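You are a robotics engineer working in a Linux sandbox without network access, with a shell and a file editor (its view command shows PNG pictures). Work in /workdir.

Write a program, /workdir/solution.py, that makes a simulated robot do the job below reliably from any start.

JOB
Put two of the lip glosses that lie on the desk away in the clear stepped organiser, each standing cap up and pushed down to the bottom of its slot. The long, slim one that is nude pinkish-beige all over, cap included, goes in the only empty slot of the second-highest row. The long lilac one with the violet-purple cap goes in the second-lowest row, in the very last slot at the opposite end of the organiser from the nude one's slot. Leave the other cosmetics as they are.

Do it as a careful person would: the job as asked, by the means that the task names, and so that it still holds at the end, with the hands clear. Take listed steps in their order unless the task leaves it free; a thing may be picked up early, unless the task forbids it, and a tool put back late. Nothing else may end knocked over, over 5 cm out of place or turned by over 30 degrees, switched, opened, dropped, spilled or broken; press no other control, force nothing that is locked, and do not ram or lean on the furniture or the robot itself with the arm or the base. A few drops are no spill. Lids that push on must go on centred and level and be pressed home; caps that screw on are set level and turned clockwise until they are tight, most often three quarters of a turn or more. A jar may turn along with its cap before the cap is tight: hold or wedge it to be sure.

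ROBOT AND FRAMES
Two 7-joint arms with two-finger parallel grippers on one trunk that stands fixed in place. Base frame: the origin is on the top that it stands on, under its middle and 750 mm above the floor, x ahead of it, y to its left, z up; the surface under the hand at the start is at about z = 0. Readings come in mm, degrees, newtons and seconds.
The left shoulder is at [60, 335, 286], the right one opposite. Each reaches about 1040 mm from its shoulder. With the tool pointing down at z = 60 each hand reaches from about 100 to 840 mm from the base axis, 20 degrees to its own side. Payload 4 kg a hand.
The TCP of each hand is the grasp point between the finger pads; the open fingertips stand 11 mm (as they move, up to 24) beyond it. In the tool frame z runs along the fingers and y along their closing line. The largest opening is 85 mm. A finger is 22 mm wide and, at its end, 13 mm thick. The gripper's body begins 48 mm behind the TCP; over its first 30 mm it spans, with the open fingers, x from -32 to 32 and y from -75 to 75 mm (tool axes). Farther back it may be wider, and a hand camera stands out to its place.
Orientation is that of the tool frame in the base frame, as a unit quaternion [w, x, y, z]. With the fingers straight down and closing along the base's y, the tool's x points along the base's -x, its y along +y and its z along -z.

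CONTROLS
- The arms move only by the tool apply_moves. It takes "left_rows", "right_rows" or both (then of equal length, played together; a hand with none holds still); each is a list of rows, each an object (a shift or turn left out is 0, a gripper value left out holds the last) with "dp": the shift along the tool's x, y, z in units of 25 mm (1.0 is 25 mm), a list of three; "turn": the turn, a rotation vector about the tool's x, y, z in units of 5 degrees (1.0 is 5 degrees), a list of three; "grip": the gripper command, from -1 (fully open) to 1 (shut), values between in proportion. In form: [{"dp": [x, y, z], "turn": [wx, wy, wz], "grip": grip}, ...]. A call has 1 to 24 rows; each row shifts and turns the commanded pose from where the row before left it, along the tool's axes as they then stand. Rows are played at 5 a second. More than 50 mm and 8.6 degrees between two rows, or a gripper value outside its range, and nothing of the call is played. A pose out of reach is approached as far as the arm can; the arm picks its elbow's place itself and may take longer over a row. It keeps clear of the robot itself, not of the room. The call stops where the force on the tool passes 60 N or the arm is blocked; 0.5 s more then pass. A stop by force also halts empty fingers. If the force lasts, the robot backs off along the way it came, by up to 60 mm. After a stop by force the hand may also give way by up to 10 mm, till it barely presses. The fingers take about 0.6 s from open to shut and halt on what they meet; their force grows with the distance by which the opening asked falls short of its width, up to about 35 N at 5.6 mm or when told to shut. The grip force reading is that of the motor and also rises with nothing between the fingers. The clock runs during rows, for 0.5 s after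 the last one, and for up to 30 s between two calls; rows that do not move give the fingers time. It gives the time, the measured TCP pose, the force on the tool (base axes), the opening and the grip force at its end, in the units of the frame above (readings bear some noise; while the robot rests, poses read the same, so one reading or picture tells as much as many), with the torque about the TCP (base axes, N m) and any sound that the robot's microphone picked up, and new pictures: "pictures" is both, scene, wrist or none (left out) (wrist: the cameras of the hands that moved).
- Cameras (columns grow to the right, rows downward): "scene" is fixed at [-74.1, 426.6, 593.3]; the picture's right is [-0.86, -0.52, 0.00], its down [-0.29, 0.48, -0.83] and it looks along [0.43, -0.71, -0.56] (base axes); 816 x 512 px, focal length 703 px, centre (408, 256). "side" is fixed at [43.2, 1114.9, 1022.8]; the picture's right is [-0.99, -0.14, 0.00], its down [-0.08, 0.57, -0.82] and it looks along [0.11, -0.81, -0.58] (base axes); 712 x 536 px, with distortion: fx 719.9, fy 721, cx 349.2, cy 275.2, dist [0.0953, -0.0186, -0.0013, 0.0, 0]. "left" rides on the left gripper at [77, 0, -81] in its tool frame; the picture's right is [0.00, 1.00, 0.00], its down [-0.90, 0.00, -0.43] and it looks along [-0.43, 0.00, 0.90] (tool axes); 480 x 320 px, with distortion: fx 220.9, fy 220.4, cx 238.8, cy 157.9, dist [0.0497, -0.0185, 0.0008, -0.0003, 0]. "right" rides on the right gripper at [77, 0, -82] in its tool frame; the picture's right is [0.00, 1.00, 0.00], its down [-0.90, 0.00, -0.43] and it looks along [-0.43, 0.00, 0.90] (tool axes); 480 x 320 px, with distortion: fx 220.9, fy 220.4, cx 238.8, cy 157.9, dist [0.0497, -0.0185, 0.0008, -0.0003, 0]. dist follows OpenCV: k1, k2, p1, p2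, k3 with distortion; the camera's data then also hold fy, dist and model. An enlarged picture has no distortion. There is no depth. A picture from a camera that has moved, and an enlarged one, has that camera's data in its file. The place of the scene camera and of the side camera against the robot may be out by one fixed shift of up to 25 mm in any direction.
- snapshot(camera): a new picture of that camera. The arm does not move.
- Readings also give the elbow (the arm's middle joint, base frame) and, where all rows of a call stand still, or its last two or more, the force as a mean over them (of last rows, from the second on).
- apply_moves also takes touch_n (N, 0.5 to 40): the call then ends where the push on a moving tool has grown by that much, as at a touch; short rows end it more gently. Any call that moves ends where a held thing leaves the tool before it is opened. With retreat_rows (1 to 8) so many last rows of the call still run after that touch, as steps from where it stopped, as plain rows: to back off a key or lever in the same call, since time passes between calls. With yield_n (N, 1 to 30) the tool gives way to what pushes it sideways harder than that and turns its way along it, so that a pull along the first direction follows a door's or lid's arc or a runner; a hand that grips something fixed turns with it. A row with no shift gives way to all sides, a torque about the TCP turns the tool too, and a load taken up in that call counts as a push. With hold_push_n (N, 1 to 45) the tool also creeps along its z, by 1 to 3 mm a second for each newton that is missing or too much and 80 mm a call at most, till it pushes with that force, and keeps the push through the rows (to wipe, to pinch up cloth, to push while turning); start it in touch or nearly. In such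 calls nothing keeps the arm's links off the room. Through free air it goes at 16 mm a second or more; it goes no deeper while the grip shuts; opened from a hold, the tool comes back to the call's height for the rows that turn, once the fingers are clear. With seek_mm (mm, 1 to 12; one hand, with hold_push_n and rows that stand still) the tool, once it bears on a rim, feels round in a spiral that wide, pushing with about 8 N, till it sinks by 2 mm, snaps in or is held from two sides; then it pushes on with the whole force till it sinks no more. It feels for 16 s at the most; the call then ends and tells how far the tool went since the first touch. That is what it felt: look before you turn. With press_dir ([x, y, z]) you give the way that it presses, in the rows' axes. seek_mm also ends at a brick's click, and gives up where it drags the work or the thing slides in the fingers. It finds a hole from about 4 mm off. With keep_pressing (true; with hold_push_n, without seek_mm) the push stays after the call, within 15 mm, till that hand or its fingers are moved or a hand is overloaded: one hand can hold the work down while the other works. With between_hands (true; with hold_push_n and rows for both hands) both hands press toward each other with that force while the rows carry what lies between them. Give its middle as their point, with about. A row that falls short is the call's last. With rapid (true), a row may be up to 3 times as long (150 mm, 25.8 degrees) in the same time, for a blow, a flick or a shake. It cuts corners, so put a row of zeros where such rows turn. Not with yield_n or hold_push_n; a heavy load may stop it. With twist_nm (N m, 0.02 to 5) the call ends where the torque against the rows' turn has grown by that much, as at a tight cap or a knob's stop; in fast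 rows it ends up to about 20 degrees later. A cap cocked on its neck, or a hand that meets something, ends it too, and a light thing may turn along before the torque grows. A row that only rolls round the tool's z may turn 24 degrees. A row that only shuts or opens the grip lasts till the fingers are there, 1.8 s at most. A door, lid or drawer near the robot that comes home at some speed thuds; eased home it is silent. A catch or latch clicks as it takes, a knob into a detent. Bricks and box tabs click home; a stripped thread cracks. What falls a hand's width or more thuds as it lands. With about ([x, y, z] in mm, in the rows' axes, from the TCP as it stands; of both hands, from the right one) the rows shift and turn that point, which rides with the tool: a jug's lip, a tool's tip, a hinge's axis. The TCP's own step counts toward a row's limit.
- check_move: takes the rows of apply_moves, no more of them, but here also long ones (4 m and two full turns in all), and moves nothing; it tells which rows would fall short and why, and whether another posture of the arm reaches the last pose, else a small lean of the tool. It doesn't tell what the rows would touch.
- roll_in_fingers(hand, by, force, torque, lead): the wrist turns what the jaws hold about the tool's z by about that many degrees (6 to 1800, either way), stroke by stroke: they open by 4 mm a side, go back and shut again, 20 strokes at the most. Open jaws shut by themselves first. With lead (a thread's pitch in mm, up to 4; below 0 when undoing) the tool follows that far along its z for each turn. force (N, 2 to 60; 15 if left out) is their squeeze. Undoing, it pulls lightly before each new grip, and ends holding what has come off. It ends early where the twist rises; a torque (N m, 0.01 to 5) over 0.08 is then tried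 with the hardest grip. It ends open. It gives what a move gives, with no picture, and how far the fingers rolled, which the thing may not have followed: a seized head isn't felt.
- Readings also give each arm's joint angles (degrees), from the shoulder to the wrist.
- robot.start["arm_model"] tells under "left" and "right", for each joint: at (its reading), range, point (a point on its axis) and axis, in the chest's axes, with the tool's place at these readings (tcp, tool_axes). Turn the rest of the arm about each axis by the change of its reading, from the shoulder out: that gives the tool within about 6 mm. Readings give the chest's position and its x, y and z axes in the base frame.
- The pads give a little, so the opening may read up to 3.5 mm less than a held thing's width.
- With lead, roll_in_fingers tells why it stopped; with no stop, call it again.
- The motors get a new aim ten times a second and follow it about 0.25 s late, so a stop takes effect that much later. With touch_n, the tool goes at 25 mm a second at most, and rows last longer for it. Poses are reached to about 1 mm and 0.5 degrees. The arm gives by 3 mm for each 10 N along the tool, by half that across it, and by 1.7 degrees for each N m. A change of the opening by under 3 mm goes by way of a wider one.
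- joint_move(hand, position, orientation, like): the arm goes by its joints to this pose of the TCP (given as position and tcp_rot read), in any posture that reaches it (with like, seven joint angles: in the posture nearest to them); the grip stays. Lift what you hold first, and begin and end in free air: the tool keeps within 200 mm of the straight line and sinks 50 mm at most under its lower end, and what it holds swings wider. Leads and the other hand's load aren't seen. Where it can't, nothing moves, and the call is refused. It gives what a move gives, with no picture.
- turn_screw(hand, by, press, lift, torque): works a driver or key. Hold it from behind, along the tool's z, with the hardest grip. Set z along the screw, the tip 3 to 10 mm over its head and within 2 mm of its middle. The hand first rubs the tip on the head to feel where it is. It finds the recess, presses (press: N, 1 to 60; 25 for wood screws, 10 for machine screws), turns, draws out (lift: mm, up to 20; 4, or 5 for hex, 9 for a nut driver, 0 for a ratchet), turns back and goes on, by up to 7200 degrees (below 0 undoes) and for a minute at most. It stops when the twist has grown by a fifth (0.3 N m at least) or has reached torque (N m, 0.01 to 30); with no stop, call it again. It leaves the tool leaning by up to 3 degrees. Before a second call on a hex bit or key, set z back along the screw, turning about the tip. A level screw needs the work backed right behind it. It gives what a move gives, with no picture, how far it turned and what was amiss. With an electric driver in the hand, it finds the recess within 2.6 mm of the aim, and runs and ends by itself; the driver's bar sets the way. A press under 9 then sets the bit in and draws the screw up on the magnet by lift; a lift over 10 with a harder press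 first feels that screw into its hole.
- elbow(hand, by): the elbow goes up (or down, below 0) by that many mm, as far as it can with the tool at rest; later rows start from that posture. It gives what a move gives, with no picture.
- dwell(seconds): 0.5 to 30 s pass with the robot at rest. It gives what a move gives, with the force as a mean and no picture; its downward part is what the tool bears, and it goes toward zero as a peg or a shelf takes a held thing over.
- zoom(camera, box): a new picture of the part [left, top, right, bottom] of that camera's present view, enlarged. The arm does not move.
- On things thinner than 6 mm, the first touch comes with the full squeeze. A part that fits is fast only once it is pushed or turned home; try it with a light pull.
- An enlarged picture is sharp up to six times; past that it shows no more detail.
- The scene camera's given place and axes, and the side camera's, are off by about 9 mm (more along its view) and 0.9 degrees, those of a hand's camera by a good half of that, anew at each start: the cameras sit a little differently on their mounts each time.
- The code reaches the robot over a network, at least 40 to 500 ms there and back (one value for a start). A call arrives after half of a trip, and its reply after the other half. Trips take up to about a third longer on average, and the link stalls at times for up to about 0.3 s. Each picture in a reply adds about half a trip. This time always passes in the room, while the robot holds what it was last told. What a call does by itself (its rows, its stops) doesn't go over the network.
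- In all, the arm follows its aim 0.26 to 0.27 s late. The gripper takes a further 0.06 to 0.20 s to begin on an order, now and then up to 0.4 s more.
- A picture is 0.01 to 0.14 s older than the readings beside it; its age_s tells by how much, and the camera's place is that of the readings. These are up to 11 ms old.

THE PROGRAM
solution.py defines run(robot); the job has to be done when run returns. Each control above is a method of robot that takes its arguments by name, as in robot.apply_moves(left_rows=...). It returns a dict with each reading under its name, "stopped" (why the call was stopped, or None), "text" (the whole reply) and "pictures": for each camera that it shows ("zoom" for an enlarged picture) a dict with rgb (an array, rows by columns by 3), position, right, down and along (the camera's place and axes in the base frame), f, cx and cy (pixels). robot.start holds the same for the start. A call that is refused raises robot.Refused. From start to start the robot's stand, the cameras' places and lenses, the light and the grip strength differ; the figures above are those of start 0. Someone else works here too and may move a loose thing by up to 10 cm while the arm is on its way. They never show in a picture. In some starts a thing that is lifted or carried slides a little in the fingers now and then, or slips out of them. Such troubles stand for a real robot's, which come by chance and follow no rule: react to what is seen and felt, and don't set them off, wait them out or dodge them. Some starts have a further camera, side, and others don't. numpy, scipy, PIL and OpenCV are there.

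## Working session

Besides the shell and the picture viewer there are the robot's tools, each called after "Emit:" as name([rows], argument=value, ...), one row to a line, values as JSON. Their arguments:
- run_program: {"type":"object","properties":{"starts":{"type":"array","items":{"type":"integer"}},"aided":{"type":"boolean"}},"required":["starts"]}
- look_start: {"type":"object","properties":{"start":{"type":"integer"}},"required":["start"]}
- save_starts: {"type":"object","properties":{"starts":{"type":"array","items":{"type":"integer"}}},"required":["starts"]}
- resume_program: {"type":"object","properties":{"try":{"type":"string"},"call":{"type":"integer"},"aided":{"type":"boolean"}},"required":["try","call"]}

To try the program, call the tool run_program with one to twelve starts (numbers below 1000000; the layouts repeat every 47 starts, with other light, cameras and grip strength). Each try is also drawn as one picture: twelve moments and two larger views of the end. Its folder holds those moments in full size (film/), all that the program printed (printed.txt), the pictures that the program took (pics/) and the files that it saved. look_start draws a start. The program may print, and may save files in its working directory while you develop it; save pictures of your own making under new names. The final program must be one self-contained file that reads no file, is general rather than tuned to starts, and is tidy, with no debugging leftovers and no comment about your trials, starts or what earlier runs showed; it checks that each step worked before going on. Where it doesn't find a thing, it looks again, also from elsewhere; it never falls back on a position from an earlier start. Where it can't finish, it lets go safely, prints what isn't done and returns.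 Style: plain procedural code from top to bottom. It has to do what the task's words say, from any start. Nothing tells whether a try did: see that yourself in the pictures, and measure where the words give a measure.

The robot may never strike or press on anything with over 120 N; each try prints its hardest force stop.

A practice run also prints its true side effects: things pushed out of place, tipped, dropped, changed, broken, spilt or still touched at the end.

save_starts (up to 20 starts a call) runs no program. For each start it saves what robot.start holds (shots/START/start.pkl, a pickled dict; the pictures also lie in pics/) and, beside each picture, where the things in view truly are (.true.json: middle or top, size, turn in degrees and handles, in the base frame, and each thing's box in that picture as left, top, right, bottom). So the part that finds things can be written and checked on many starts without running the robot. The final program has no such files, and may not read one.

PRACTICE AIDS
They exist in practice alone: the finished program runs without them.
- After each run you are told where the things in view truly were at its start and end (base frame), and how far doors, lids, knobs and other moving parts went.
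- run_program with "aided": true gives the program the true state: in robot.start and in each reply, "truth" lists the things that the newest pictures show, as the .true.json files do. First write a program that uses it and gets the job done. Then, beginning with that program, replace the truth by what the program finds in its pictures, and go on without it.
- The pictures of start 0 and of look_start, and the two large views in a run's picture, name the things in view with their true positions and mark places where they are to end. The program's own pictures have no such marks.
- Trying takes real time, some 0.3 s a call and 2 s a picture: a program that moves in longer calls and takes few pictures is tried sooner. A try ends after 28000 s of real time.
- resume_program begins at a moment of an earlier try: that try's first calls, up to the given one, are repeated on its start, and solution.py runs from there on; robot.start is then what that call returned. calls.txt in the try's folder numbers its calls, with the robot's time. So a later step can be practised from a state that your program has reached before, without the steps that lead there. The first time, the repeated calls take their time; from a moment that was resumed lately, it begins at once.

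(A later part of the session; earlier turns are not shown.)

Emit:
run_program(starts=[1001,2002,3003,4007,5011,6016,70021,80026,90031,123456,234568,345680])

```text
start 1001: the program ran to its end; ended at 606 s after 287 calls; force stops 0; side effects: none; picture: runs/021_start1001/film.png
truly, at the start (base frame, mm): slim nude lip gloss middle [364.0, 76.0, 7.0], turned -83.0 degrees; third row sixth slot top [402.0, -79.0, 16.0], turned -89.0 degrees; lilac lip gloss middle [266.0, 45.0, 8.0], turned -6.0 degrees; second row first slot top [375.0, 50.0, 8.0], turned -89.0 degrees; pale pink basket left handle middle [569.0, -240.0, 79.0], turned to -0.0 degrees (shut 0.0, open 104.0); grey-blue glasses sleeve middle [593.0, -295.0, 122.0], turned -90.0 degrees; brick-red lip gloss wand middle [428.0, -80.0, 95.0], turned -90.0 degrees; small wire sunglasses middle [528.0, -281.0, 65.0], turned -90.0 degrees; black sunglasses middle [548.0, -331.0, 94.0], turned -98.0 degrees; dove-topped lip gloss wand middle [428.0, -54.0, 93.0], turned -90.0 degrees; pink rosette lip gloss wand middle [427.0, -24.0, 102.0], turned -90.0 degrees; brick-red lip gloss middle [428.0, -80.0, 71.0], turned -90.0 degrees; blue tissue pack middle [556.0, -252.0, 35.0], turned -89.0 degrees; beige square lip gloss wand middle [427.0, 50.0, 103.0], turned -90.0 degrees; pink pearl lip gloss wand middle [402.0, -55.0, 77.0], turned -90.0 degrees; small black hard case middle [587.0, -285.0, 50.0], turned -90.0 degrees
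truly, at the end (base frame, mm): slim nude lip gloss middle [402.0, -78.0, 58.0], turned -180.0 degrees; third row sixth slot top [402.0, -79.0, 16.0], turned -89.0 degrees; lilac lip gloss middle [374.0, 51.0, 44.0], turned 128.0 degrees; second row first slot top [375.0, 50.0, 8.0], turned -89.0 degrees; sweet tub lid middle [451.0, -480.0, 109.0], turned -128.0 degrees; green-capped pen cap middle [552.0, 392.0, 123.0], turned -59.0 degrees; mint pen cap middle [566.0, 421.0, 130.0], turned -59.0 degrees; grey-capped pen cap middle [557.0, 376.0, 119.0], turned -59.0 degrees; lilac highlighter pen cap middle [570.0, 365.0, 123.0], turned -58.0 degrees; short black pen cap middle [581.0, 425.0, 123.0], turned -58.0 degrees; black sunglasses middle [548.0, -331.0, 94.0], turned -98.0 degrees; gold pen cap middle [618.0, 396.0, 148.0], turned -59.0 degrees; red sweet tub middle [451.0, -480.0, 56.0], turned -128.0 degrees; cream jar lid middle [298.0, -473.0, 50.0], turned -115.0 degrees; powder compact lid middle [400.0, -416.0, 25.0], turned to 0.1 degrees (shut 0.0, open 100.0); grey-blue basket left handle middle [569.0, -391.0, 79.0], turned to -0.0 degrees (shut 0.0, open 104.0)
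truly, parts that move: pale pink basket left handle turns from 0 (shut) to 104 (open) degrees: -0 at the start, -0 to -0 on the way, -0 at the end; powder compact lid turns from 0 (shut) to 100 (open) degrees: 0.1 at the start, 0.1 to 0.1 on the way, 0.1 at the end; grey-blue basket left handle turns from 0 (shut) to 104 (open) degrees: -0 at the start, -0 to -0 on the way, -0 at the end
Setback with the nude gloss: it slipped out of the fingers
The nude gloss stands in its slot.
Setback with the lilac gloss: it slipped out of the fingers
Setback with the lilac gloss: it slipped out of the fingers
Setback with the lilac gloss: it slipped out of the fingers
The lilac gloss stands in its slot.

start 2002: the program ran to its end; ended at 494 s after 199 calls; force stops 0; side effects: none; picture: runs/021_start2002/film.png
truly, at the start (base frame, mm): slim nude lip gloss middle [364.0, 126.0, 7.0], turned -83.0 degrees; third row sixth slot top [402.0, -29.0, 16.0], turned -89.0 degrees; lilac lip gloss middle [266.0, 95.0, 8.0], turned -6.0 degrees; second row first slot top [375.0, 100.0, 8.0], turned -89.0 degrees; brick-red lip gloss wand middle [428.0, -30.0, 95.0], turned -90.0 degrees; pink rosette lip gloss wand middle [427.0, 26.0, 102.0], turned -90.0 degrees; dove-topped lip gloss wand middle [428.0, -4.0, 93.0], turned -90.0 degrees; pink pearl lip gloss wand middle [402.0, -5.0, 77.0], turned -90.0 degrees; lilac highlighter pen cap middle [570.0, 415.0, 123.0], turned -58.0 degrees; grey-capped pen cap middle [557.0, 426.0, 119.0], turned -59.0 degrees; green-capped pen cap middle [552.0, 442.0, 123.0], turned -59.0 degrees; dark teal lip gloss wand middle [427.0, 53.0, 103.0], turned -90.0 degrees; black-capped terracotta lip gloss wand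 middle [402.0, 19.0, 78.0], turned -90.0 degrees; brick-red lip gloss middle [428.0, -30.0, 71.0], turned -90.0 degrees; mint pen cap middle [566.0, 471.0, 130.0], turned -59.0 degrees; plum lip gloss wand middle [427.0, 78.0, 103.0], turned -90.0 degrees
truly, at the end (base frame, mm): slim nude lip gloss middle [402.0, -29.0, 58.0], turned -179.0 degrees; third row sixth slot top [402.0, -29.0, 16.0], turned -89.0 degrees; lilac lip gloss middle [376.0, 100.0, 44.0], turned 142.0 degrees; second row first slot top [375.0, 100.0, 8.0], turned -89.0 degrees; sweet tub lid middle [451.0, -430.0, 109.0], turned -128.0 degrees; green-capped pen cap middle [552.0, 442.0, 123.0], turned -59.0 degrees; grey-capped pen cap middle [557.0, 426.0, 119.0], turned -59.0 degrees; lilac highlighter pen cap middle [570.0, 415.0, 123.0], turned -58.0 degrees; mint pen cap middle [566.0, 471.0, 130.0], turned -59.0 degrees; red sweet tub middle [451.0, -430.0, 56.0], turned -128.0 degrees; cream jar lid middle [298.0, -423.0, 50.0], turned -115.0 degrees; short black pen cap middle [582.0, 475.0, 123.0], turned -58.0 degrees; gold pen cap middle [618.0, 446.0, 148.0], turned -59.0 degrees; black gel pen cap middle [615.0, 430.0, 138.0], turned -59.0 degrees; powder compact lid middle [400.0, -366.0, 25.0], turned to 0.1 degrees (shut 0.0, open 100.0); black sunglasses middle [548.0, -281.0, 94.0], turned -98.0 degrees
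truly, parts that move: powder compact lid turns from 0 (shut) to 100 (open) degrees: 0.1 at the start, 0.1 to 0.1 on the way, 0.1 at the end
The nude gloss stands in its slot.
Setback with the lilac gloss: a finger came down on something
The lilac gloss stands in its slot.

start 3003: the program ran to its end; ended at 842 s after 363 calls; force stops 0; side effects: none; picture: runs/021_start3003/film.png
truly, at the start (base frame, mm): slim nude lip gloss middle [364.0, 76.0, 7.0], turned -83.0 degrees; third row sixth slot top [402.0, -79.0, 16.0], turned -89.0 degrees; lilac lip gloss middle [266.0, 45.0, 8.0], turned -6.0 degrees; second row first slot top [375.0, 50.0, 8.0], turned -89.0 degrees; brick-red lip gloss wand middle [428.0, -80.0, 95.0], turned -90.0 degrees; beige square lip gloss wand middle [427.0, 50.0, 103.0], turned -90.0 degrees; plum lip gloss wand middle [427.0, 28.0, 103.0], turned -90.0 degrees; pink rosette lip gloss wand middle [427.0, -24.0, 102.0], turned -90.0 degrees; square dusty pink lip gloss wand middle [401.0, 49.0, 79.0], turned -90.0 degrees; dove-topped lip gloss wand middle [428.0, -54.0, 93.0], turned -90.0 degrees; pink pearl lip gloss wand middle [402.0, -55.0, 77.0], turned -90.0 degrees; dark teal lip gloss wand middle [427.0, 3.0, 103.0], turned -90.0 degrees; black-capped terracotta lip gloss wand middle [402.0, -31.0, 78.0], turned -90.0 degrees; square mauve-pink lip gloss wand middle [401.0, 24.0, 78.0], turned -90.0 degrees; brick-red lip gloss middle [428.0, -80.0, 71.0], turned -90.0 degrees; beige square lip gloss middle [427.0, 50.0, 74.0], turned -90.0 degrees
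truly, at the end (base frame, mm): slim nude lip gloss middle [402.0, -79.0, 58.0], turned -176.0 degrees; third row sixth slot top [402.0, -79.0, 16.0], turned -89.0 degrees; lilac lip gloss middle [375.0, 51.0, 44.0], turned -89.0 degrees; second row first slot top [375.0, 50.0, 8.0], turned -89.0 degrees; sweet tub lid middle [451.0, -479.0, 109.0], turned -128.0 degrees; green-capped pen cap middle [552.0, 392.0, 123.0], turned -59.0 degrees; mint pen cap middle [566.0, 421.0, 130.0], turned -59.0 degrees; grey-capped pen cap middle [556.0, 376.0, 119.0], turned -59.0 degrees; grey-blue click pen button middle [598.0, 427.0, 168.0], slid to -0.0 (shut 0.0, open 5.0); lilac highlighter pen cap middle [570.0, 365.0, 123.0], turned -58.0 degrees; short black pen cap middle [581.0, 425.0, 123.0], turned -58.0 degrees; black sunglasses middle [548.0, -331.0, 94.0], turned -98.0 degrees; red sweet tub middle [451.0, -479.0, 56.0], turned -128.0 degrees; cream jar lid middle [298.0, -473.0, 50.0], turned -115.0 degrees; gold pen cap middle [618.0, 396.0, 148.0], turned -59.0 degrees; powder compact lid middle [400.0, -416.0, 25.0], turned to 0.1 degrees (shut 0.0, open 100.0)
truly, parts that move: grey-blue click pen button slides from 0 (shut) to 5 (open) mm: -0 at the start, -0 to -0 on the way, -0 at the end; powder compact lid turns from 0 (shut) to 100 (open) degrees: 0.1 at the start, 0.1 to 0.1 on the way, 0.1 at the end; grey-blue basket left handle turns from 0 (shut) to 104 (open) degrees: -0 at the start, -0 to -0 on the way, -0 at the end
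Setback with the nude gloss: it slipped out of the fingers
Setback with the nude gloss: it slipped out of the fingers
Setback with the nude gloss: it slipped out of the fingers
The nude gloss stands in its slot.
Setback with the lilac gloss: it slipped out of the fingers
Setback with the lilac gloss: it slipped out of the fingers
Setback with the lilac gloss: it has shifted too far in the fingers
Setback with the lilac gloss: it has shifted too far in the fingers
The lilac gloss stands in its slot.

start 4007: the program ran to its end; ended at 433 s after 195 calls; force stops 0; side effects: none; picture: runs/021_start4007/film.png
truly, at the start (base frame, mm): slim nude lip gloss middle [364.0, 26.0, 7.0], turned -83.0 degrees; third row sixth slot top [402.0, -129.0, 16.0], turned -89.0 degrees; lilac lip gloss middle [266.0, -5.0, 8.0], turned -6.0 degrees; second row first slot top [375.0, 0.0, 8.0], turned -89.0 degrees; brick-red lip gloss wand middle [428.0, -130.0, 95.0], turned -90.0 degrees; pink rosette lip gloss wand middle [427.0, -74.0, 102.0], turned -90.0 degrees; dove-topped lip gloss wand middle [428.0, -104.0, 93.0], turned -90.0 degrees; dark teal lip gloss wand middle [427.0, -47.0, 103.0], turned -90.0 degrees; pink pearl lip gloss wand middle [402.0, -105.0, 77.0], turned -90.0 degrees; black-capped terracotta lip gloss wand middle [402.0, -81.0, 78.0], turned -90.0 degrees; beige square lip gloss wand middle [427.0, 0.0, 103.0], turned -90.0 degrees; plum lip gloss wand middle [427.0, -22.0, 103.0], turned -90.0 degrees; black-capped rosewood lip gloss wand middle [401.0, -55.0, 78.0], turned -90.0 degrees; brick-red lip gloss middle [428.0, -130.0, 71.0], turned -90.0 degrees; lilac highlighter pen cap middle [570.0, 315.0, 123.0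], turned -58.0 degrees; grey-capped pen cap middle [556.0, 326.0, 119.0], turned -59.0 degrees
truly, at the end (base frame, mm): slim nude lip gloss middle [401.0, -129.0, 58.0], turned -180.0 degrees; third row sixth slot top [402.0, -129.0, 16.0], turned -89.0 degrees; lilac lip gloss middle [375.0, 0.0, 44.0], turned 138.0 degrees; second row first slot top [375.0, 0.0, 8.0], turned -89.0 degrees; sweet tub lid middle [451.0, -530.0, 109.0], turned -128.0 degrees; mint pen cap middle [566.0, 371.0, 130.0], turned -59.0 degrees; green-capped pen cap middle [552.0, 342.0, 123.0], turned -59.0 degrees; grey-blue click pen button middle [598.0, 377.0, 168.0], slid to -0.0 (shut 0.0, open 5.0); grey-capped pen cap middle [556.0, 326.0, 119.0], turned -59.0 degrees; black sunglasses middle [548.0, -381.0, 94.0], turned -98.0 degrees; short black pen cap middle [581.0, 375.0, 123.0], turned -58.0 degrees; lilac highlighter pen cap middle [570.0, 315.0, 123.0], turned -58.0 degrees; grey-blue glasses sleeve middle [594.0, -345.0, 122.0], turned -90.0 degrees; small wire sunglasses middle [528.0, -331.0, 65.0], turned -90.0 degrees; gold pen cap middle [618.0, 346.0, 148.0], turned -59.0 degrees; powder compact lid middle [400.0, -466.0, 25.0], turned to 0.1 degrees (shut 0.0, open 100.0)
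truly, parts that move: powder compact lid turns from 0 (shut) to 100 (open) degrees: 0.1 at the start, 0.1 to 0.1 on the way, 0.1 at the end; pale pink basket right handle turns from 0 (shut) to 104 (open) degrees: -0 at the start, -0 to -0 on the way, -0 at the end; grey-blue click pen button slides from 0 (shut) to 5 (open) mm: -0 at the start, -0 to -0 on the way, -0 at the end
The nude gloss stands in its slot.
Setback with the lilac gloss: it slipped out of the fingers
The lilac gloss stands in its slot.

start 5011: the program ran to its end; ended at 418 s after 170 calls; force stops 0; side effects: none; picture: runs/021_start5011/film.png
truly, at the start (base frame, mm): slim nude lip gloss middle [364.0, 76.0, 7.0], turned -83.0 degrees; third row sixth slot top [402.0, -79.0, 16.0], turned -89.0 degrees; lilac lip gloss middle [266.0, 45.0, 8.0], turned -6.0 degrees; second row first slot top [375.0, 50.0, 8.0], turned -89.0 degrees; brick-red lip gloss wand middle [428.0, -80.0, 95.0], turned -90.0 degrees; pink rosette lip gloss wand middle [427.0, -24.0, 102.0], turned -90.0 degrees; dove-topped lip gloss wand middle [428.0, -54.0, 93.0], turned -90.0 degrees; pink pearl lip gloss wand middle [402.0, -55.0, 77.0], turned -90.0 degrees; dark teal lip gloss wand middle [427.0, 3.0, 103.0], turned -90.0 degrees; lilac highlighter pen cap middle [570.0, 365.0, 123.0], turned -58.0 degrees; black-capped terracotta lip gloss wand middle [402.0, -31.0, 78.0], turned -90.0 degrees; grey-capped pen cap middle [557.0, 376.0, 119.0], turned -59.0 degrees; green-capped pen cap middle [552.0, 392.0, 123.0], turned -59.0 degrees; brick-red lip gloss middle [428.0, -80.0, 71.0], turned -90.0 degrees; black-capped rosewood lip gloss wand middle [401.0, -5.0, 78.0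], turned -90.0 degrees; grey-blue click pen button middle [598.0, 426.0, 168.0], slid to -0.0 (shut 0.0, open 5.0)
truly, at the end (base frame, mm): slim nude lip gloss middle [401.0, -79.0, 58.0], turned -179.0 degrees; third row sixth slot top [402.0, -79.0, 16.0], turned -89.0 degrees; lilac lip gloss middle [374.0, 51.0, 44.0], turned 155.0 degrees; second row first slot top [375.0, 50.0, 8.0], turned -89.0 degrees; sweet tub lid middle [451.0, -480.0, 109.0], turned -128.0 degrees; green-capped pen cap middle [552.0, 392.0, 123.0], turned -59.0 degrees; mint pen cap middle [566.0, 421.0, 130.0], turned -59.0 degrees; grey-capped pen cap middle [557.0, 376.0, 119.0], turned -59.0 degrees; grey-blue click pen button middle [598.0, 426.0, 168.0], slid to -0.0 (shut 0.0, open 5.0); lilac highlighter pen cap middle [570.0, 365.0, 123.0], turned -58.0 degrees; short black pen cap middle [581.0, 425.0, 123.0], turned -58.0 degrees; white and lime pen button middle [614.0, 413.0, 166.0], slid to -0.0 (shut 0.0, open 5.0); black sunglasses middle [548.0, -331.0, 94.0], turned -98.0 degrees; gold pen cap middle [618.0, 396.0, 148.0], turned -59.0 degrees; cream jar lid middle [298.0, -473.0, 50.0], turned -115.0 degrees; red sweet tub middle [451.0, -480.0, 56.0], turned -128.0 degrees
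truly, parts that move: grey-blue click pen button slides from 0 (shut) to 5 (open) mm: -0 at the start, -0 to -0 on the way, -0 at the end; white and lime pen button slides from 0 (shut) to 5 (open) mm: -0 at the start, -0 to -0 on the way, -0 at the end
The nude gloss stands in its slot.
The lilac gloss stands in its slot.

start 6016: the program ran to its end; ended at 492 s after 192 calls; force stops 0; side effects: none; picture: runs/021_start6016/film.png
truly, at the start (base frame, mm): slim nude lip gloss middle [364.0, 26.0, 7.0], turned -83.0 degrees; third row sixth slot top [402.0, -129.0, 16.0], turned -89.0 degrees; lilac lip gloss middle [266.0, -5.0, 8.0], turned -6.0 degrees; second row first slot top [375.0, 0.0, 8.0], turned -89.0 degrees; brick-red lip gloss wand middle [428.0, -130.0, 95.0], turned -90.0 degrees; pink rosette lip gloss wand middle [427.0, -74.0, 102.0], turned -90.0 degrees; dove-topped lip gloss wand middle [428.0, -104.0, 93.0], turned -90.0 degrees; pink pearl lip gloss wand middle [402.0, -105.0, 77.0], turned -90.0 degrees; beige square lip gloss wand middle [427.0, 0.0, 103.0], turned -90.0 degrees; dark teal lip gloss wand middle [427.0, -47.0, 103.0], turned -90.0 degrees; black-capped terracotta lip gloss wand middle [402.0, -81.0, 78.0], turned -90.0 degrees; brick-red lip gloss middle [428.0, -130.0, 71.0], turned -90.0 degrees; plum lip gloss wand middle [427.0, -22.0, 103.0], turned -90.0 degrees; black-capped rosewood lip gloss wand middle [401.0, -55.0, 78.0], turned -90.0 degrees; square dusty pink lip gloss wand middle [401.0, -1.0, 79.0], turned -90.0 degrees; dove-topped lip gloss middle [428.0, -103.0, 65.0], turned -90.0 degrees
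truly, at the end (base frame, mm): slim nude lip gloss middle [403.0, -128.0, 58.0], turned -179.0 degrees; third row sixth slot top [402.0, -129.0, 16.0], turned -89.0 degrees; lilac lip gloss middle [376.0, 0.0, 44.0], turned 157.0 degrees; second row first slot top [375.0, 0.0, 8.0], turned -89.0 degrees; sweet tub lid middle [451.0, -530.0, 109.0], turned -128.0 degrees; mint pen cap middle [566.0, 371.0, 130.0], turned -59.0 degrees; green-capped pen cap middle [552.0, 342.0, 123.0], turned -59.0 degrees; grey-blue click pen button middle [598.0, 377.0, 168.0], slid to -0.0 (shut 0.0, open 5.0); grey-capped pen cap middle [556.0, 326.0, 119.0], turned -59.0 degrees; black sunglasses middle [548.0, -381.0, 94.0], turned -98.0 degrees; short black pen cap middle [581.0, 375.0, 123.0], turned -58.0 degrees; lilac highlighter pen cap middle [570.0, 315.0, 123.0], turned -58.0 degrees; white and lime pen button middle [614.0, 363.0, 166.0], slid to -0.0 (shut 0.0, open 5.0); grey-blue glasses sleeve middle [594.0, -345.0, 122.0], turned -90.0 degrees; gold pen cap middle [618.0, 346.0, 148.0], turned -59.0 degrees; small wire sunglasses middle [528.0, -331.0, 65.0], turned -90.0 degrees
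truly, parts that move: grey-blue click pen button slides from 0 (shut) to 5 (open) mm: -0 at the start, -0 to -0 on the way, -0 at the end; white and lime pen button slides from 0 (shut) to 5 (open) mm: -0 at the start, -0 to -0 on the way, -0 at the end
The nude gloss stands in its slot.
Setback with the lilac gloss: a finger came down on something
The lilac gloss stands in its slot.

start 70021: the program ran to its end; ended at 384 s after 174 calls; force stops 0; side effects: none; picture: runs/021_start70021/film.png
truly, at the start (base frame, mm): slim nude lip gloss middle [364.0, 76.0, 7.0], turned -83.0 degrees; third row sixth slot top [402.0, -79.0, 16.0], turned -89.0 degrees; lilac lip gloss middle [266.0, 45.0, 8.0], turned -6.0 degrees; second row first slot top [375.0, 50.0, 8.0], turned -89.0 degrees; beige square lip gloss wand middle [427.0, 50.0, 103.0], turned -90.0 degrees; plum lip gloss wand middle [427.0, 28.0, 103.0], turned -90.0 degrees; brick-red lip gloss wand middle [428.0, -80.0, 95.0], turned -90.0 degrees; square dusty pink lip gloss wand middle [401.0, 49.0, 79.0], turned -90.0 degrees; dark teal lip gloss wand middle [427.0, 3.0, 103.0], turned -90.0 degrees; square mauve-pink lip gloss wand middle [401.0, 24.0, 78.0], turned -90.0 degrees; pink rosette lip gloss wand middle [427.0, -24.0, 102.0], turned -90.0 degrees; dove-topped lip gloss wand middle [428.0, -54.0, 93.0], turned -90.0 degrees; beige square lip gloss middle [427.0, 50.0, 74.0], turned -90.0 degrees; pink pearl lip gloss wand middle [402.0, -55.0, 77.0], turned -90.0 degrees; plum lip gloss middle [427.0, 28.0, 75.0], turned -90.0 degrees; black-capped rosewood lip gloss wand middle [401.0, -5.0, 78.0], turned -90.0 degrees
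truly, at the end (base frame, mm): slim nude lip gloss middle [401.0, -80.0, 58.0], turned 178.0 degrees; third row sixth slot top [402.0, -79.0, 16.0], turned -89.0 degrees; lilac lip gloss middle [374.0, 51.0, 44.0], turned 161.0 degrees; second row first slot top [375.0, 50.0, 8.0], turned -89.0 degrees; sweet tub lid middle [451.0, -479.0, 109.0], turned -128.0 degrees; green-capped pen cap middle [552.0, 392.0, 123.0], turned -59.0 degrees; mint pen cap middle [566.0, 421.0, 130.0], turned -59.0 degrees; grey-capped pen cap middle [556.0, 376.0, 119.0], turned -59.0 degrees; lilac highlighter pen cap middle [570.0, 365.0, 123.0], turned -58.0 degrees; short black pen cap middle [581.0, 425.0, 123.0], turned -58.0 degrees; black sunglasses middle [548.0, -331.0, 94.0], turned -98.0 degrees; red sweet tub middle [451.0, -479.0, 56.0], turned -128.0 degrees; gold pen cap middle [618.0, 396.0, 148.0], turned -59.0 degrees; cream jar lid middle [298.0, -473.0, 50.0], turned -115.0 degrees; powder compact lid middle [400.0, -416.0, 25.0], turned to 0.1 degrees (shut 0.0, open 100.0); grey-blue basket left handle middle [569.0, -390.0, 79.0], turned to -0.0 degrees (shut 0.0, open 104.0)
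truly, parts that move: powder compact lid turns from 0 (shut) to 100 (open) degrees: 0.1 at the start, 0.1 to 0.1 on the way, 0.1 at the end; grey-blue basket left handle turns from 0 (shut) to 104 (open) degrees: -0 at the start, -0 to -0 on the way, -0 at the end
The nude gloss stands in its slot.
The lilac gloss stands in its slot.

start 80026: the program ran to its end; ended at 682 s after 298 calls; force stops 0; side effects: none; picture: runs/021_start80026/film.png
truly, at the start (base frame, mm): slim nude lip gloss middle [364.0, 76.0, 7.0], turned -83.0 degrees; third row sixth slot top [402.0, -79.0, 16.0], turned -89.0 degrees; lilac lip gloss middle [266.0, 45.0, 8.0], turned -6.0 degrees; second row first slot top [375.0, 50.0, 8.0], turned -89.0 degrees; brick-red lip gloss wand middle [428.0, -80.0, 95.0], turned -90.0 degrees; pink rosette lip gloss wand middle [427.0, -24.0, 102.0], turned -90.0 degrees; dove-topped lip gloss wand middle [428.0, -54.0, 93.0], turned -90.0 degrees; pink pearl lip gloss wand middle [402.0, -55.0, 77.0], turned -90.0 degrees; dark teal lip gloss wand middle [427.0, 3.0, 103.0], turned -90.0 degrees; black-capped terracotta lip gloss wand middle [402.0, -31.0, 78.0], turned -90.0 degrees; brick-red lip gloss middle [428.0, -80.0, 71.0], turned -90.0 degrees; plum lip gloss wand middle [427.0, 28.0, 103.0], turned -90.0 degrees; black-capped rosewood lip gloss wand middle [401.0, -5.0, 78.0], turned -90.0 degrees; dove-topped lip gloss middle [428.0, -53.0, 65.0], turned -90.0 degrees; pink rosette lip gloss middle [429.0, -24.0, 75.0], turned -90.0 degrees; beige square lip gloss wand middle [427.0, 50.0, 103.0], turned -90.0 degrees
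truly, at the end (base frame, mm): slim nude lip gloss middle [402.0, -79.0, 58.0], turned -180.0 degrees; third row sixth slot top [402.0, -79.0, 16.0], turned -89.0 degrees; lilac lip gloss middle [375.0, 49.0, 44.0], turned 135.0 degrees; second row first slot top [375.0, 50.0, 8.0], turned -89.0 degrees; sweet tub lid middle [451.0, -480.0, 109.0], turned -128.0 degrees; green-capped pen cap middle [552.0, 392.0, 123.0], turned -59.0 degrees; mint pen cap middle [566.0, 421.0, 130.0], turned -59.0 degrees; grey-capped pen cap middle [557.0, 376.0, 119.0], turned -59.0 degrees; grey-blue click pen button middle [598.0, 426.0, 168.0], slid to -0.0 (shut 0.0, open 5.0); lilac highlighter pen cap middle [570.0, 365.0, 123.0], turned -58.0 degrees; short black pen cap middle [581.0, 425.0, 123.0], turned -58.0 degrees; white and lime pen button middle [614.0, 413.0, 166.0], slid to -0.0 (shut 0.0, open 5.0); black sunglasses middle [548.0, -331.0, 94.0], turned -98.0 degrees; gold pen cap middle [618.0, 396.0, 148.0], turned -59.0 degrees; red sweet tub middle [451.0, -480.0, 56.0], turned -128.0 degrees; cream jar lid middle [298.0, -473.0, 50.0], turned -115.0 degrees
truly, parts that move: white and lime pen button slides from 0 (shut) to 5 (open) mm: -0 at the start, -0 to -0 on the way, -0 at the end; grey-blue click pen button slides from 0 (shut) to 5 (open) mm: -0 at the start, -0 to -0 on the way, -0 at the end; powder compact lid turns from 0 (shut) to 100 (open) degrees: 0.1 at the start, 0.1 to 0.1 on the way, 0.1 at the end
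Setback with the nude gloss: it slipped out of the fingers
Setback with the nude gloss: it slipped out of the fingers
The nude gloss stands in its slot.
Setback with the lilac gloss: it slipped out of the fingers
Setback with the lilac gloss: it slipped out of the fingers
Setback with the lilac gloss: it slipped out of the fingers
The lilac gloss stands in its slot.

start 90031: the program ran to its end; ended at 380 s after 166 calls; force stops 0; side effects: none; picture: runs/021_start90031/film.png
truly, at the start (base frame, mm): slim nude lip gloss middle [364.0, 76.0, 7.0], turned -83.0 degrees; third row sixth slot top [402.0, -79.0, 16.0], turned -89.0 degrees; lilac lip gloss middle [266.0, 45.0, 8.0], turned -6.0 degrees; second row first slot top [375.0, 50.0, 8.0], turned -89.0 degrees; beige square lip gloss wand middle [427.0, 50.0, 103.0], turned -90.0 degrees; pale pink basket left handle middle [569.0, -240.0, 79.0], turned to -0.0 degrees (shut 0.0, open 104.0); grey-blue glasses sleeve middle [593.0, -295.0, 122.0], turned -90.0 degrees; brick-red lip gloss wand middle [428.0, -80.0, 95.0], turned -90.0 degrees; plum lip gloss wand middle [427.0, 28.0, 103.0], turned -90.0 degrees; small wire sunglasses middle [528.0, -281.0, 65.0], turned -90.0 degrees; square dusty pink lip gloss wand middle [401.0, 49.0, 79.0], turned -90.0 degrees; black sunglasses middle [548.0, -331.0, 94.0], turned -98.0 degrees; dove-topped lip gloss wand middle [428.0, -54.0, 93.0], turned -90.0 degrees; dark teal lip gloss wand middle [427.0, 3.0, 103.0], turned -90.0 degrees; pink rosette lip gloss wand middle [427.0, -24.0, 102.0], turned -90.0 degrees; square mauve-pink lip gloss wand middle [401.0, 23.0, 78.0], turned -90.0 degrees
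truly, at the end (base frame, mm): slim nude lip gloss middle [401.0, -79.0, 58.0], turned 180.0 degrees; third row sixth slot top [402.0, -79.0, 16.0], turned -89.0 degrees; lilac lip gloss middle [375.0, 50.0, 44.0], turned 157.0 degrees; second row first slot top [375.0, 50.0, 8.0], turned -89.0 degrees; sweet tub lid middle [451.0, -480.0, 109.0], turned -128.0 degrees; green-capped pen cap middle [552.0, 392.0, 123.0], turned -59.0 degrees; mint pen cap middle [566.0, 421.0, 130.0], turned -59.0 degrees; grey-capped pen cap middle [557.0, 376.0, 119.0], turned -59.0 degrees; grey-blue click pen button middle [598.0, 426.0, 168.0], slid to -0.0 (shut 0.0, open 5.0); lilac highlighter pen cap middle [570.0, 365.0, 123.0], turned -58.0 degrees; short black pen cap middle [581.0, 425.0, 123.0], turned -58.0 degrees; black sunglasses middle [548.0, -331.0, 94.0], turned -98.0 degrees; gold pen cap middle [618.0, 396.0, 148.0], turned -59.0 degrees; cream jar lid middle [298.0, -473.0, 50.0], turned -115.0 degrees; red sweet tub middle [451.0, -480.0, 56.0], turned -128.0 degrees; black gel pen cap middle [615.0, 380.0, 138.0], turned -59.0 degrees
truly, parts that move: pale pink basket left handle turns from 0 (shut) to 104 (open) degrees: -0 at the start, -0 to -0 on the way, -0 at the end; grey-blue click pen button slides from 0 (shut) to 5 (open) mm: -0 at the start, -0 to -0 on the way, -0 at the end; powder compact lid turns from 0 (shut) to 100 (open) degrees: 0.1 at the start, 0.1 to 0.1 on the way, 0.1 at the end
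The nude gloss stands in its slot.
The lilac gloss stands in its slot.

start 123456: the program ran to its end; ended at 430 s after 192 calls; force stops 0; side effects: none; picture: runs/021_start123456/film.png
truly, at the start (base frame, mm): slim nude lip gloss middle [364.0, 76.0, 7.0], turned -83.0 degrees; third row sixth slot top [402.0, -79.0, 16.0], turned -89.0 degrees; lilac lip gloss middle [266.0, 45.0, 8.0], turned -6.0 degrees; second row first slot top [375.0, 50.0, 8.0], turned -89.0 degrees; brick-red lip gloss wand middle [428.0, -80.0, 95.0], turned -90.0 degrees; pink rosette lip gloss wand middle [427.0, -24.0, 102.0], turned -90.0 degrees; lilac highlighter pen cap middle [570.0, 365.0, 123.0], turned -58.0 degrees; grey-capped pen cap middle [557.0, 376.0, 119.0], turned -59.0 degrees; green-capped pen cap middle [552.0, 392.0, 123.0], turned -59.0 degrees; dove-topped lip gloss wand middle [428.0, -54.0, 93.0], turned -90.0 degrees; dark teal lip gloss wand middle [427.0, 3.0, 103.0], turned -90.0 degrees; black gel pen cap middle [615.0, 380.0, 138.0], turned -59.0 degrees; gold pen cap middle [618.0, 396.0, 148.0], turned -59.0 degrees; pink pearl lip gloss wand middle [402.0, -55.0, 77.0], turned -90.0 degrees; mint pen cap middle [566.0, 421.0, 130.0], turned -59.0 degrees; black-capped terracotta lip gloss wand middle [402.0, -31.0, 78.0], turned -90.0 degrees
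truly, at the end (base frame, mm): slim nude lip gloss middle [402.0, -79.0, 58.0], turned -180.0 degrees; third row sixth slot top [402.0, -79.0, 16.0], turned -89.0 degrees; lilac lip gloss middle [374.0, 50.0, 44.0], turned 158.0 degrees; second row first slot top [375.0, 50.0, 8.0], turned -89.0 degrees; sweet tub lid middle [451.0, -480.0, 109.0], turned -128.0 degrees; green-capped pen cap middle [552.0, 392.0, 123.0], turned -59.0 degrees; mint pen cap middle [566.0, 421.0, 130.0], turned -59.0 degrees; grey-capped pen cap middle [557.0, 376.0, 119.0], turned -59.0 degrees; lilac highlighter pen cap middle [570.0, 365.0, 123.0], turned -58.0 degrees; short black pen cap middle [581.0, 425.0, 123.0], turned -58.0 degrees; black sunglasses middle [548.0, -331.0, 94.0], turned -98.0 degrees; red sweet tub middle [451.0, -480.0, 56.0], turned -128.0 degrees; gold pen cap middle [618.0, 396.0, 148.0], turned -59.0 degrees; cream jar lid middle [298.0, -473.0, 50.0], turned -115.0 degrees; black gel pen cap middle [615.0, 380.0, 138.0], turned -59.0 degrees; powder compact lid middle [400.0, -416.0, 25.0], turned to 0.1 degrees (shut 0.0, open 100.0)
truly, parts that move: powder compact lid turns from 0 (shut) to 100 (open) degrees: 0.1 at the start, 0.1 to 0.1 on the way, 0.1 at the end
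The nude gloss stands in its slot.
Setback with the lilac gloss: a finger came down on something
The lilac gloss stands in its slot.

start 234568: the program ran to its end; ended at 674 s after 319 calls; force stops 0; side effects: none; picture: runs/021_start234568/film.png
truly, at the start (base frame, mm): slim nude lip gloss middle [364.0, 76.0, 7.0], turned -83.0 degrees; third row sixth slot top [402.0, -79.0, 16.0], turned -89.0 degrees; lilac lip gloss middle [266.0, 45.0, 8.0], turned -6.0 degrees; second row first slot top [375.0, 50.0, 8.0], turned -89.0 degrees; brick-red lip gloss wand middle [428.0, -80.0, 95.0], turned -90.0 degrees; beige square lip gloss wand middle [427.0, 50.0, 103.0], turned -90.0 degrees; pink rosette lip gloss wand middle [427.0, -24.0, 102.0], turned -90.0 degrees; plum lip gloss wand middle [427.0, 28.0, 103.0], turned -90.0 degrees; dove-topped lip gloss wand middle [428.0, -54.0, 93.0], turned -90.0 degrees; dark teal lip gloss wand middle [427.0, 3.0, 103.0], turned -90.0 degrees; pink pearl lip gloss wand middle [402.0, -55.0, 77.0], turned -90.0 degrees; square dusty pink lip gloss wand middle [401.0, 49.0, 79.0], turned -90.0 degrees; black-capped terracotta lip gloss wand middle [402.0, -31.0, 78.0], turned -90.0 degrees; square mauve-pink lip gloss wand middle [401.0, 24.0, 78.0], turned -90.0 degrees; brick-red lip gloss middle [428.0, -80.0, 71.0], turned -90.0 degrees; black-capped rosewood lip gloss wand middle [401.0, -5.0, 78.0], turned -90.0 degrees
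truly, at the end (base frame, mm): slim nude lip gloss middle [401.0, -79.0, 58.0], turned 0.0 degrees; third row sixth slot top [402.0, -79.0, 16.0], turned -89.0 degrees; lilac lip gloss middle [374.0, 50.0, 44.0], turned -179.0 degrees; second row first slot top [375.0, 50.0, 8.0], turned -89.0 degrees; sweet tub lid middle [451.0, -479.0, 109.0], turned -128.0 degrees; green-capped pen cap middle [552.0, 392.0, 123.0], turned -59.0 degrees; mint pen cap middle [566.0, 421.0, 130.0], turned -59.0 degrees; grey-capped pen cap middle [556.0, 376.0, 119.0], turned -59.0 degrees; grey-blue click pen button middle [598.0, 427.0, 168.0], slid to -0.0 (shut 0.0, open 5.0); lilac highlighter pen cap middle [570.0, 365.0, 123.0], turned -58.0 degrees; short black pen cap middle [581.0, 425.0, 123.0], turned -58.0 degrees; white and lime pen button middle [614.0, 413.0, 166.0], slid to -0.0 (shut 0.0, open 5.0); black sunglasses middle [548.0, -331.0, 94.0], turned -98.0 degrees; red sweet tub middle [451.0, -479.0, 56.0], turned -128.0 degrees; cream jar lid middle [298.0, -473.0, 50.0], turned -115.0 degrees; gold pen cap middle [618.0, 396.0, 148.0], turned -59.0 degrees
truly, parts that move: powder compact lid turns from 0 (shut) to 100 (open) degrees: 0.1 at the start, 0.1 to 0.1 on the way, 0.1 at the end; grey-blue basket left handle turns from 0 (shut) to 104 (open) degrees: -0 at the start, -0 to -0 on the way, -0 at the end; grey-blue click pen button slides from 0 (shut) to 5 (open) mm: -0 at the start, -0 to -0 on the way, -0 at the end; white and lime pen button slides from 0 (shut) to 5 (open) mm: -0 at the start, -0 to -0 on the way, -0 at the end
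Setback with the nude gloss: it slipped out of the fingers
Setback with the nude gloss: it slipped out of the fingers
The nude gloss stands in its slot.
Setback with the lilac gloss: it slipped out of the fingers
Setback with the lilac gloss: it slipped out of the fingers
The lilac gloss stands in its slot.

start 345680: the program ran to its end; ended at 414 s after 175 calls; force stops 0; side effects: none; picture: runs/021_start345680/film.png
truly, at the start (base frame, mm): slim nude lip gloss middle [364.0, 76.0, 7.0], turned -83.0 degrees; third row sixth slot top [402.0, -79.0, 16.0], turned -89.0 degrees; lilac lip gloss middle [266.0, 45.0, 8.0], turned -6.0 degrees; second row first slot top [375.0, 50.0, 8.0], turned -89.0 degrees; grey-blue glasses sleeve middle [594.0, -295.0, 122.0], turned -90.0 degrees; pale pink basket left handle middle [569.0, -240.0, 79.0], turned to -0.0 degrees (shut 0.0, open 104.0); brick-red lip gloss wand middle [428.0, -80.0, 95.0], turned -90.0 degrees; small wire sunglasses middle [528.0, -281.0, 65.0], turned -90.0 degrees; black sunglasses middle [548.0, -331.0, 94.0], turned -98.0 degrees; beige square lip gloss wand middle [427.0, 50.0, 103.0], turned -90.0 degrees; dove-topped lip gloss wand middle [428.0, -54.0, 93.0], turned -90.0 degrees; blue tissue pack middle [556.0, -252.0, 35.0], turned -89.0 degrees; plum lip gloss wand middle [427.0, 28.0, 103.0], turned -90.0 degrees; pink rosette lip gloss wand middle [427.0, -24.0, 102.0], turned -90.0 degrees; small black hard case middle [588.0, -285.0, 50.0], turned -90.0 degrees; lens wipe box middle [544.0, -275.0, 32.0], turned -90.0 degrees
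truly, at the end (base frame, mm): slim nude lip gloss middle [402.0, -79.0, 58.0], turned -179.0 degrees; third row sixth slot top [402.0, -79.0, 16.0], turned -89.0 degrees; lilac lip gloss middle [376.0, 49.0, 44.0], turned 162.0 degrees; second row first slot top [375.0, 50.0, 8.0], turned -89.0 degrees; sweet tub lid middle [451.0, -479.0, 109.0], turned -128.0 degrees; green-capped pen cap middle [552.0, 392.0, 123.0], turned -59.0 degrees; mint pen cap middle [566.0, 421.0, 130.0], turned -59.0 degrees; grey-capped pen cap middle [556.0, 376.0, 119.0], turned -59.0 degrees; grey-blue click pen button middle [598.0, 427.0, 168.0], slid to -0.0 (shut 0.0, open 5.0); lilac highlighter pen cap middle [570.0, 365.0, 123.0], turned -58.0 degrees; short black pen cap middle [581.0, 425.0, 123.0], turned -58.0 degrees; black sunglasses middle [548.0, -331.0, 94.0], turned -98.0 degrees; red sweet tub middle [451.0, -479.0, 56.0], turned -128.0 degrees; gold pen cap middle [618.0, 396.0, 148.0], turned -59.0 degrees; cream jar lid middle [298.0, -473.0, 50.0], turned -115.0 degrees; powder compact lid middle [400.0, -416.0, 25.0], turned to 0.1 degrees (shut 0.0, open 100.0)
truly, parts that move: pale pink basket left handle turns from 0 (shut) to 104 (open) degrees: -0 at the start, -0 to -0 on the way, -0 at the end; grey-blue click pen button slides from 0 (shut) to 5 (open) mm: -0 at the start, -0 to -0 on the way, -0 at the end; powder compact lid turns from 0 (shut) to 100 (open) degrees: 0.1 at the start, 0.1 to 0.1 on the way, 0.1 at the end
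The nude gloss stands in its slot.
The lilac gloss stands in its slot.
```

```bash
cd /workdir; for d in runs/021_*; do echo "$d slip=$(grep -c 'slipped' $d/printed.txt) shift=$(grep -c 'shifted' $d/printed.txt) finger=$(grep -c 'finger came' $d/printed.txt) all=$(grep -c Setback $d/printed.txt)"; done; cat runs/021_*/printed.txt | sort | uniq -c; ls runs/021_start3003 runs/021_start3003/film; python3 -c "
from PIL import Image; print(Image.open('runs/021_start3003/film.png').size)"; md5sum solution.py runs/021_start3003/solution.py
```

```text
runs/021_start1001 slip=4 shift=0 finger=0 all=4
runs/021_start123456 slip=0 shift=0 finger=1 all=1
runs/021_start2002 slip=0 shift=0 finger=1 all=1
runs/021_start234568 slip=4 shift=0 finger=0 all=4
runs/021_start3003 slip=5 shift=2 finger=0 all=7
runs/021_start345680 slip=0 shift=0 finger=0 all=0
runs/021_start4007 slip=1 shift=0 finger=0 all=1
runs/021_start5011 slip=0 shift=0 finger=0 all=0
runs/021_start6016 slip=0 shift=0 finger=1 all=1
runs/021_start70021 slip=0 shift=0 finger=0 all=0
runs/021_start80026 slip=5 shift=0 finger=0 all=5
runs/021_start90031 slip=0 shift=0 finger=0 all=0
      3 Setback with the lilac gloss: a finger came down on something
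      2 Setback with the lilac gloss: it has shifted too far in the fingers
     11 Setback with the lilac gloss: it slipped out of the fingers
      8 Setback with the nude gloss: it slipped out of the fingers
     12 The lilac gloss stands in its slot.
     12 The nude gloss stands in its slot.
runs/021_start3003:
calls.txt
film
film.png
pics
printed.txt
solution.py

runs/021_start3003/film:
00_0s.png
01_26s.png
02_70s.png
03_113s.png
04_146s.png
05_191s.png
06_258s.png
07_331s.png
08_420s.png
09_524s.png
10_686s.png
11_842s.png
(1280, 1000)
b284fbe5bdc57b21df564e054e2df92f  solution.py
b284fbe5bdc57b21df564e054e2df92f  runs/021_start3003/solution.py
```

View /workdir/runs/021_start3003/film.png

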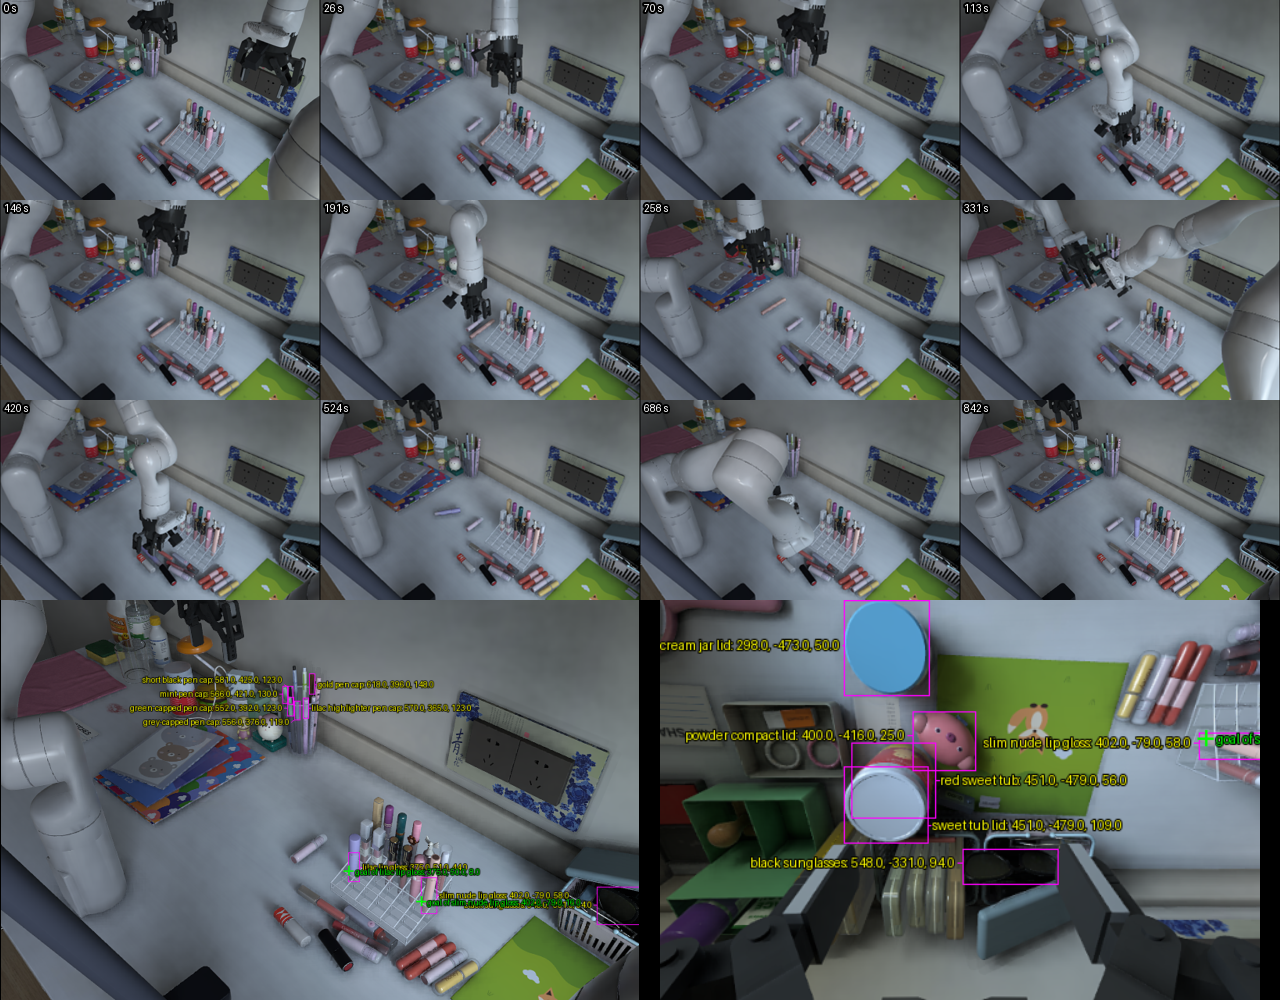

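```bash
cd /workdir; python3 - <<'E'
import glob,numpy as np
from PIL import Image, ImageDraw
runs=sorted(glob.glob('runs/021_*'),key=lambda r:int(r.split('start')[1]))
W=Image.new('RGB',(4*420,3*280))
for i,r in enumerate(runs):
    p=sorted(glob.glob(r+'/pics/*.png'))[-2]
    a=np.array(Image.open(p).convert('RGB')).astype(float); a=(a*min(2.5,220/np.percentile(a,98))).clip(0,255).astype(np.uint8)
    im=Image.fromarray(a).rotate(180).resize((420,280)); ImageDraw.Draw(im).text((3,3),r.split('_')[1]+' '+p.split('/')[-1],fill=(255,255,0)); W.paste(im,(i%4*420,i//4*280))
W.save('pics/ends.png')
E
```

```text
(no output)
```

View /workdir/pics/ends.png

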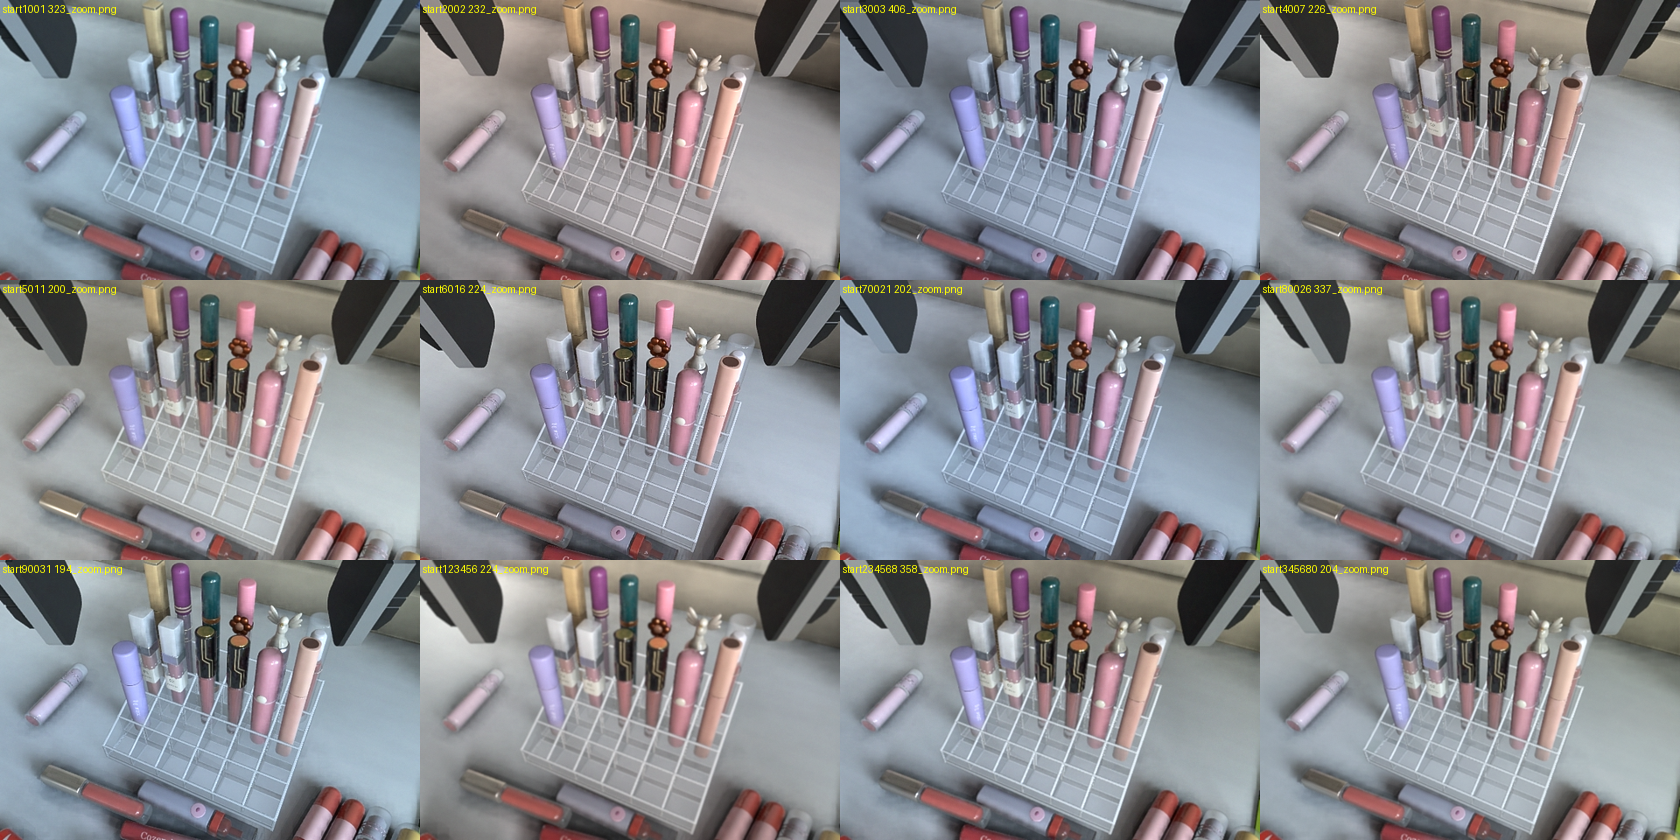

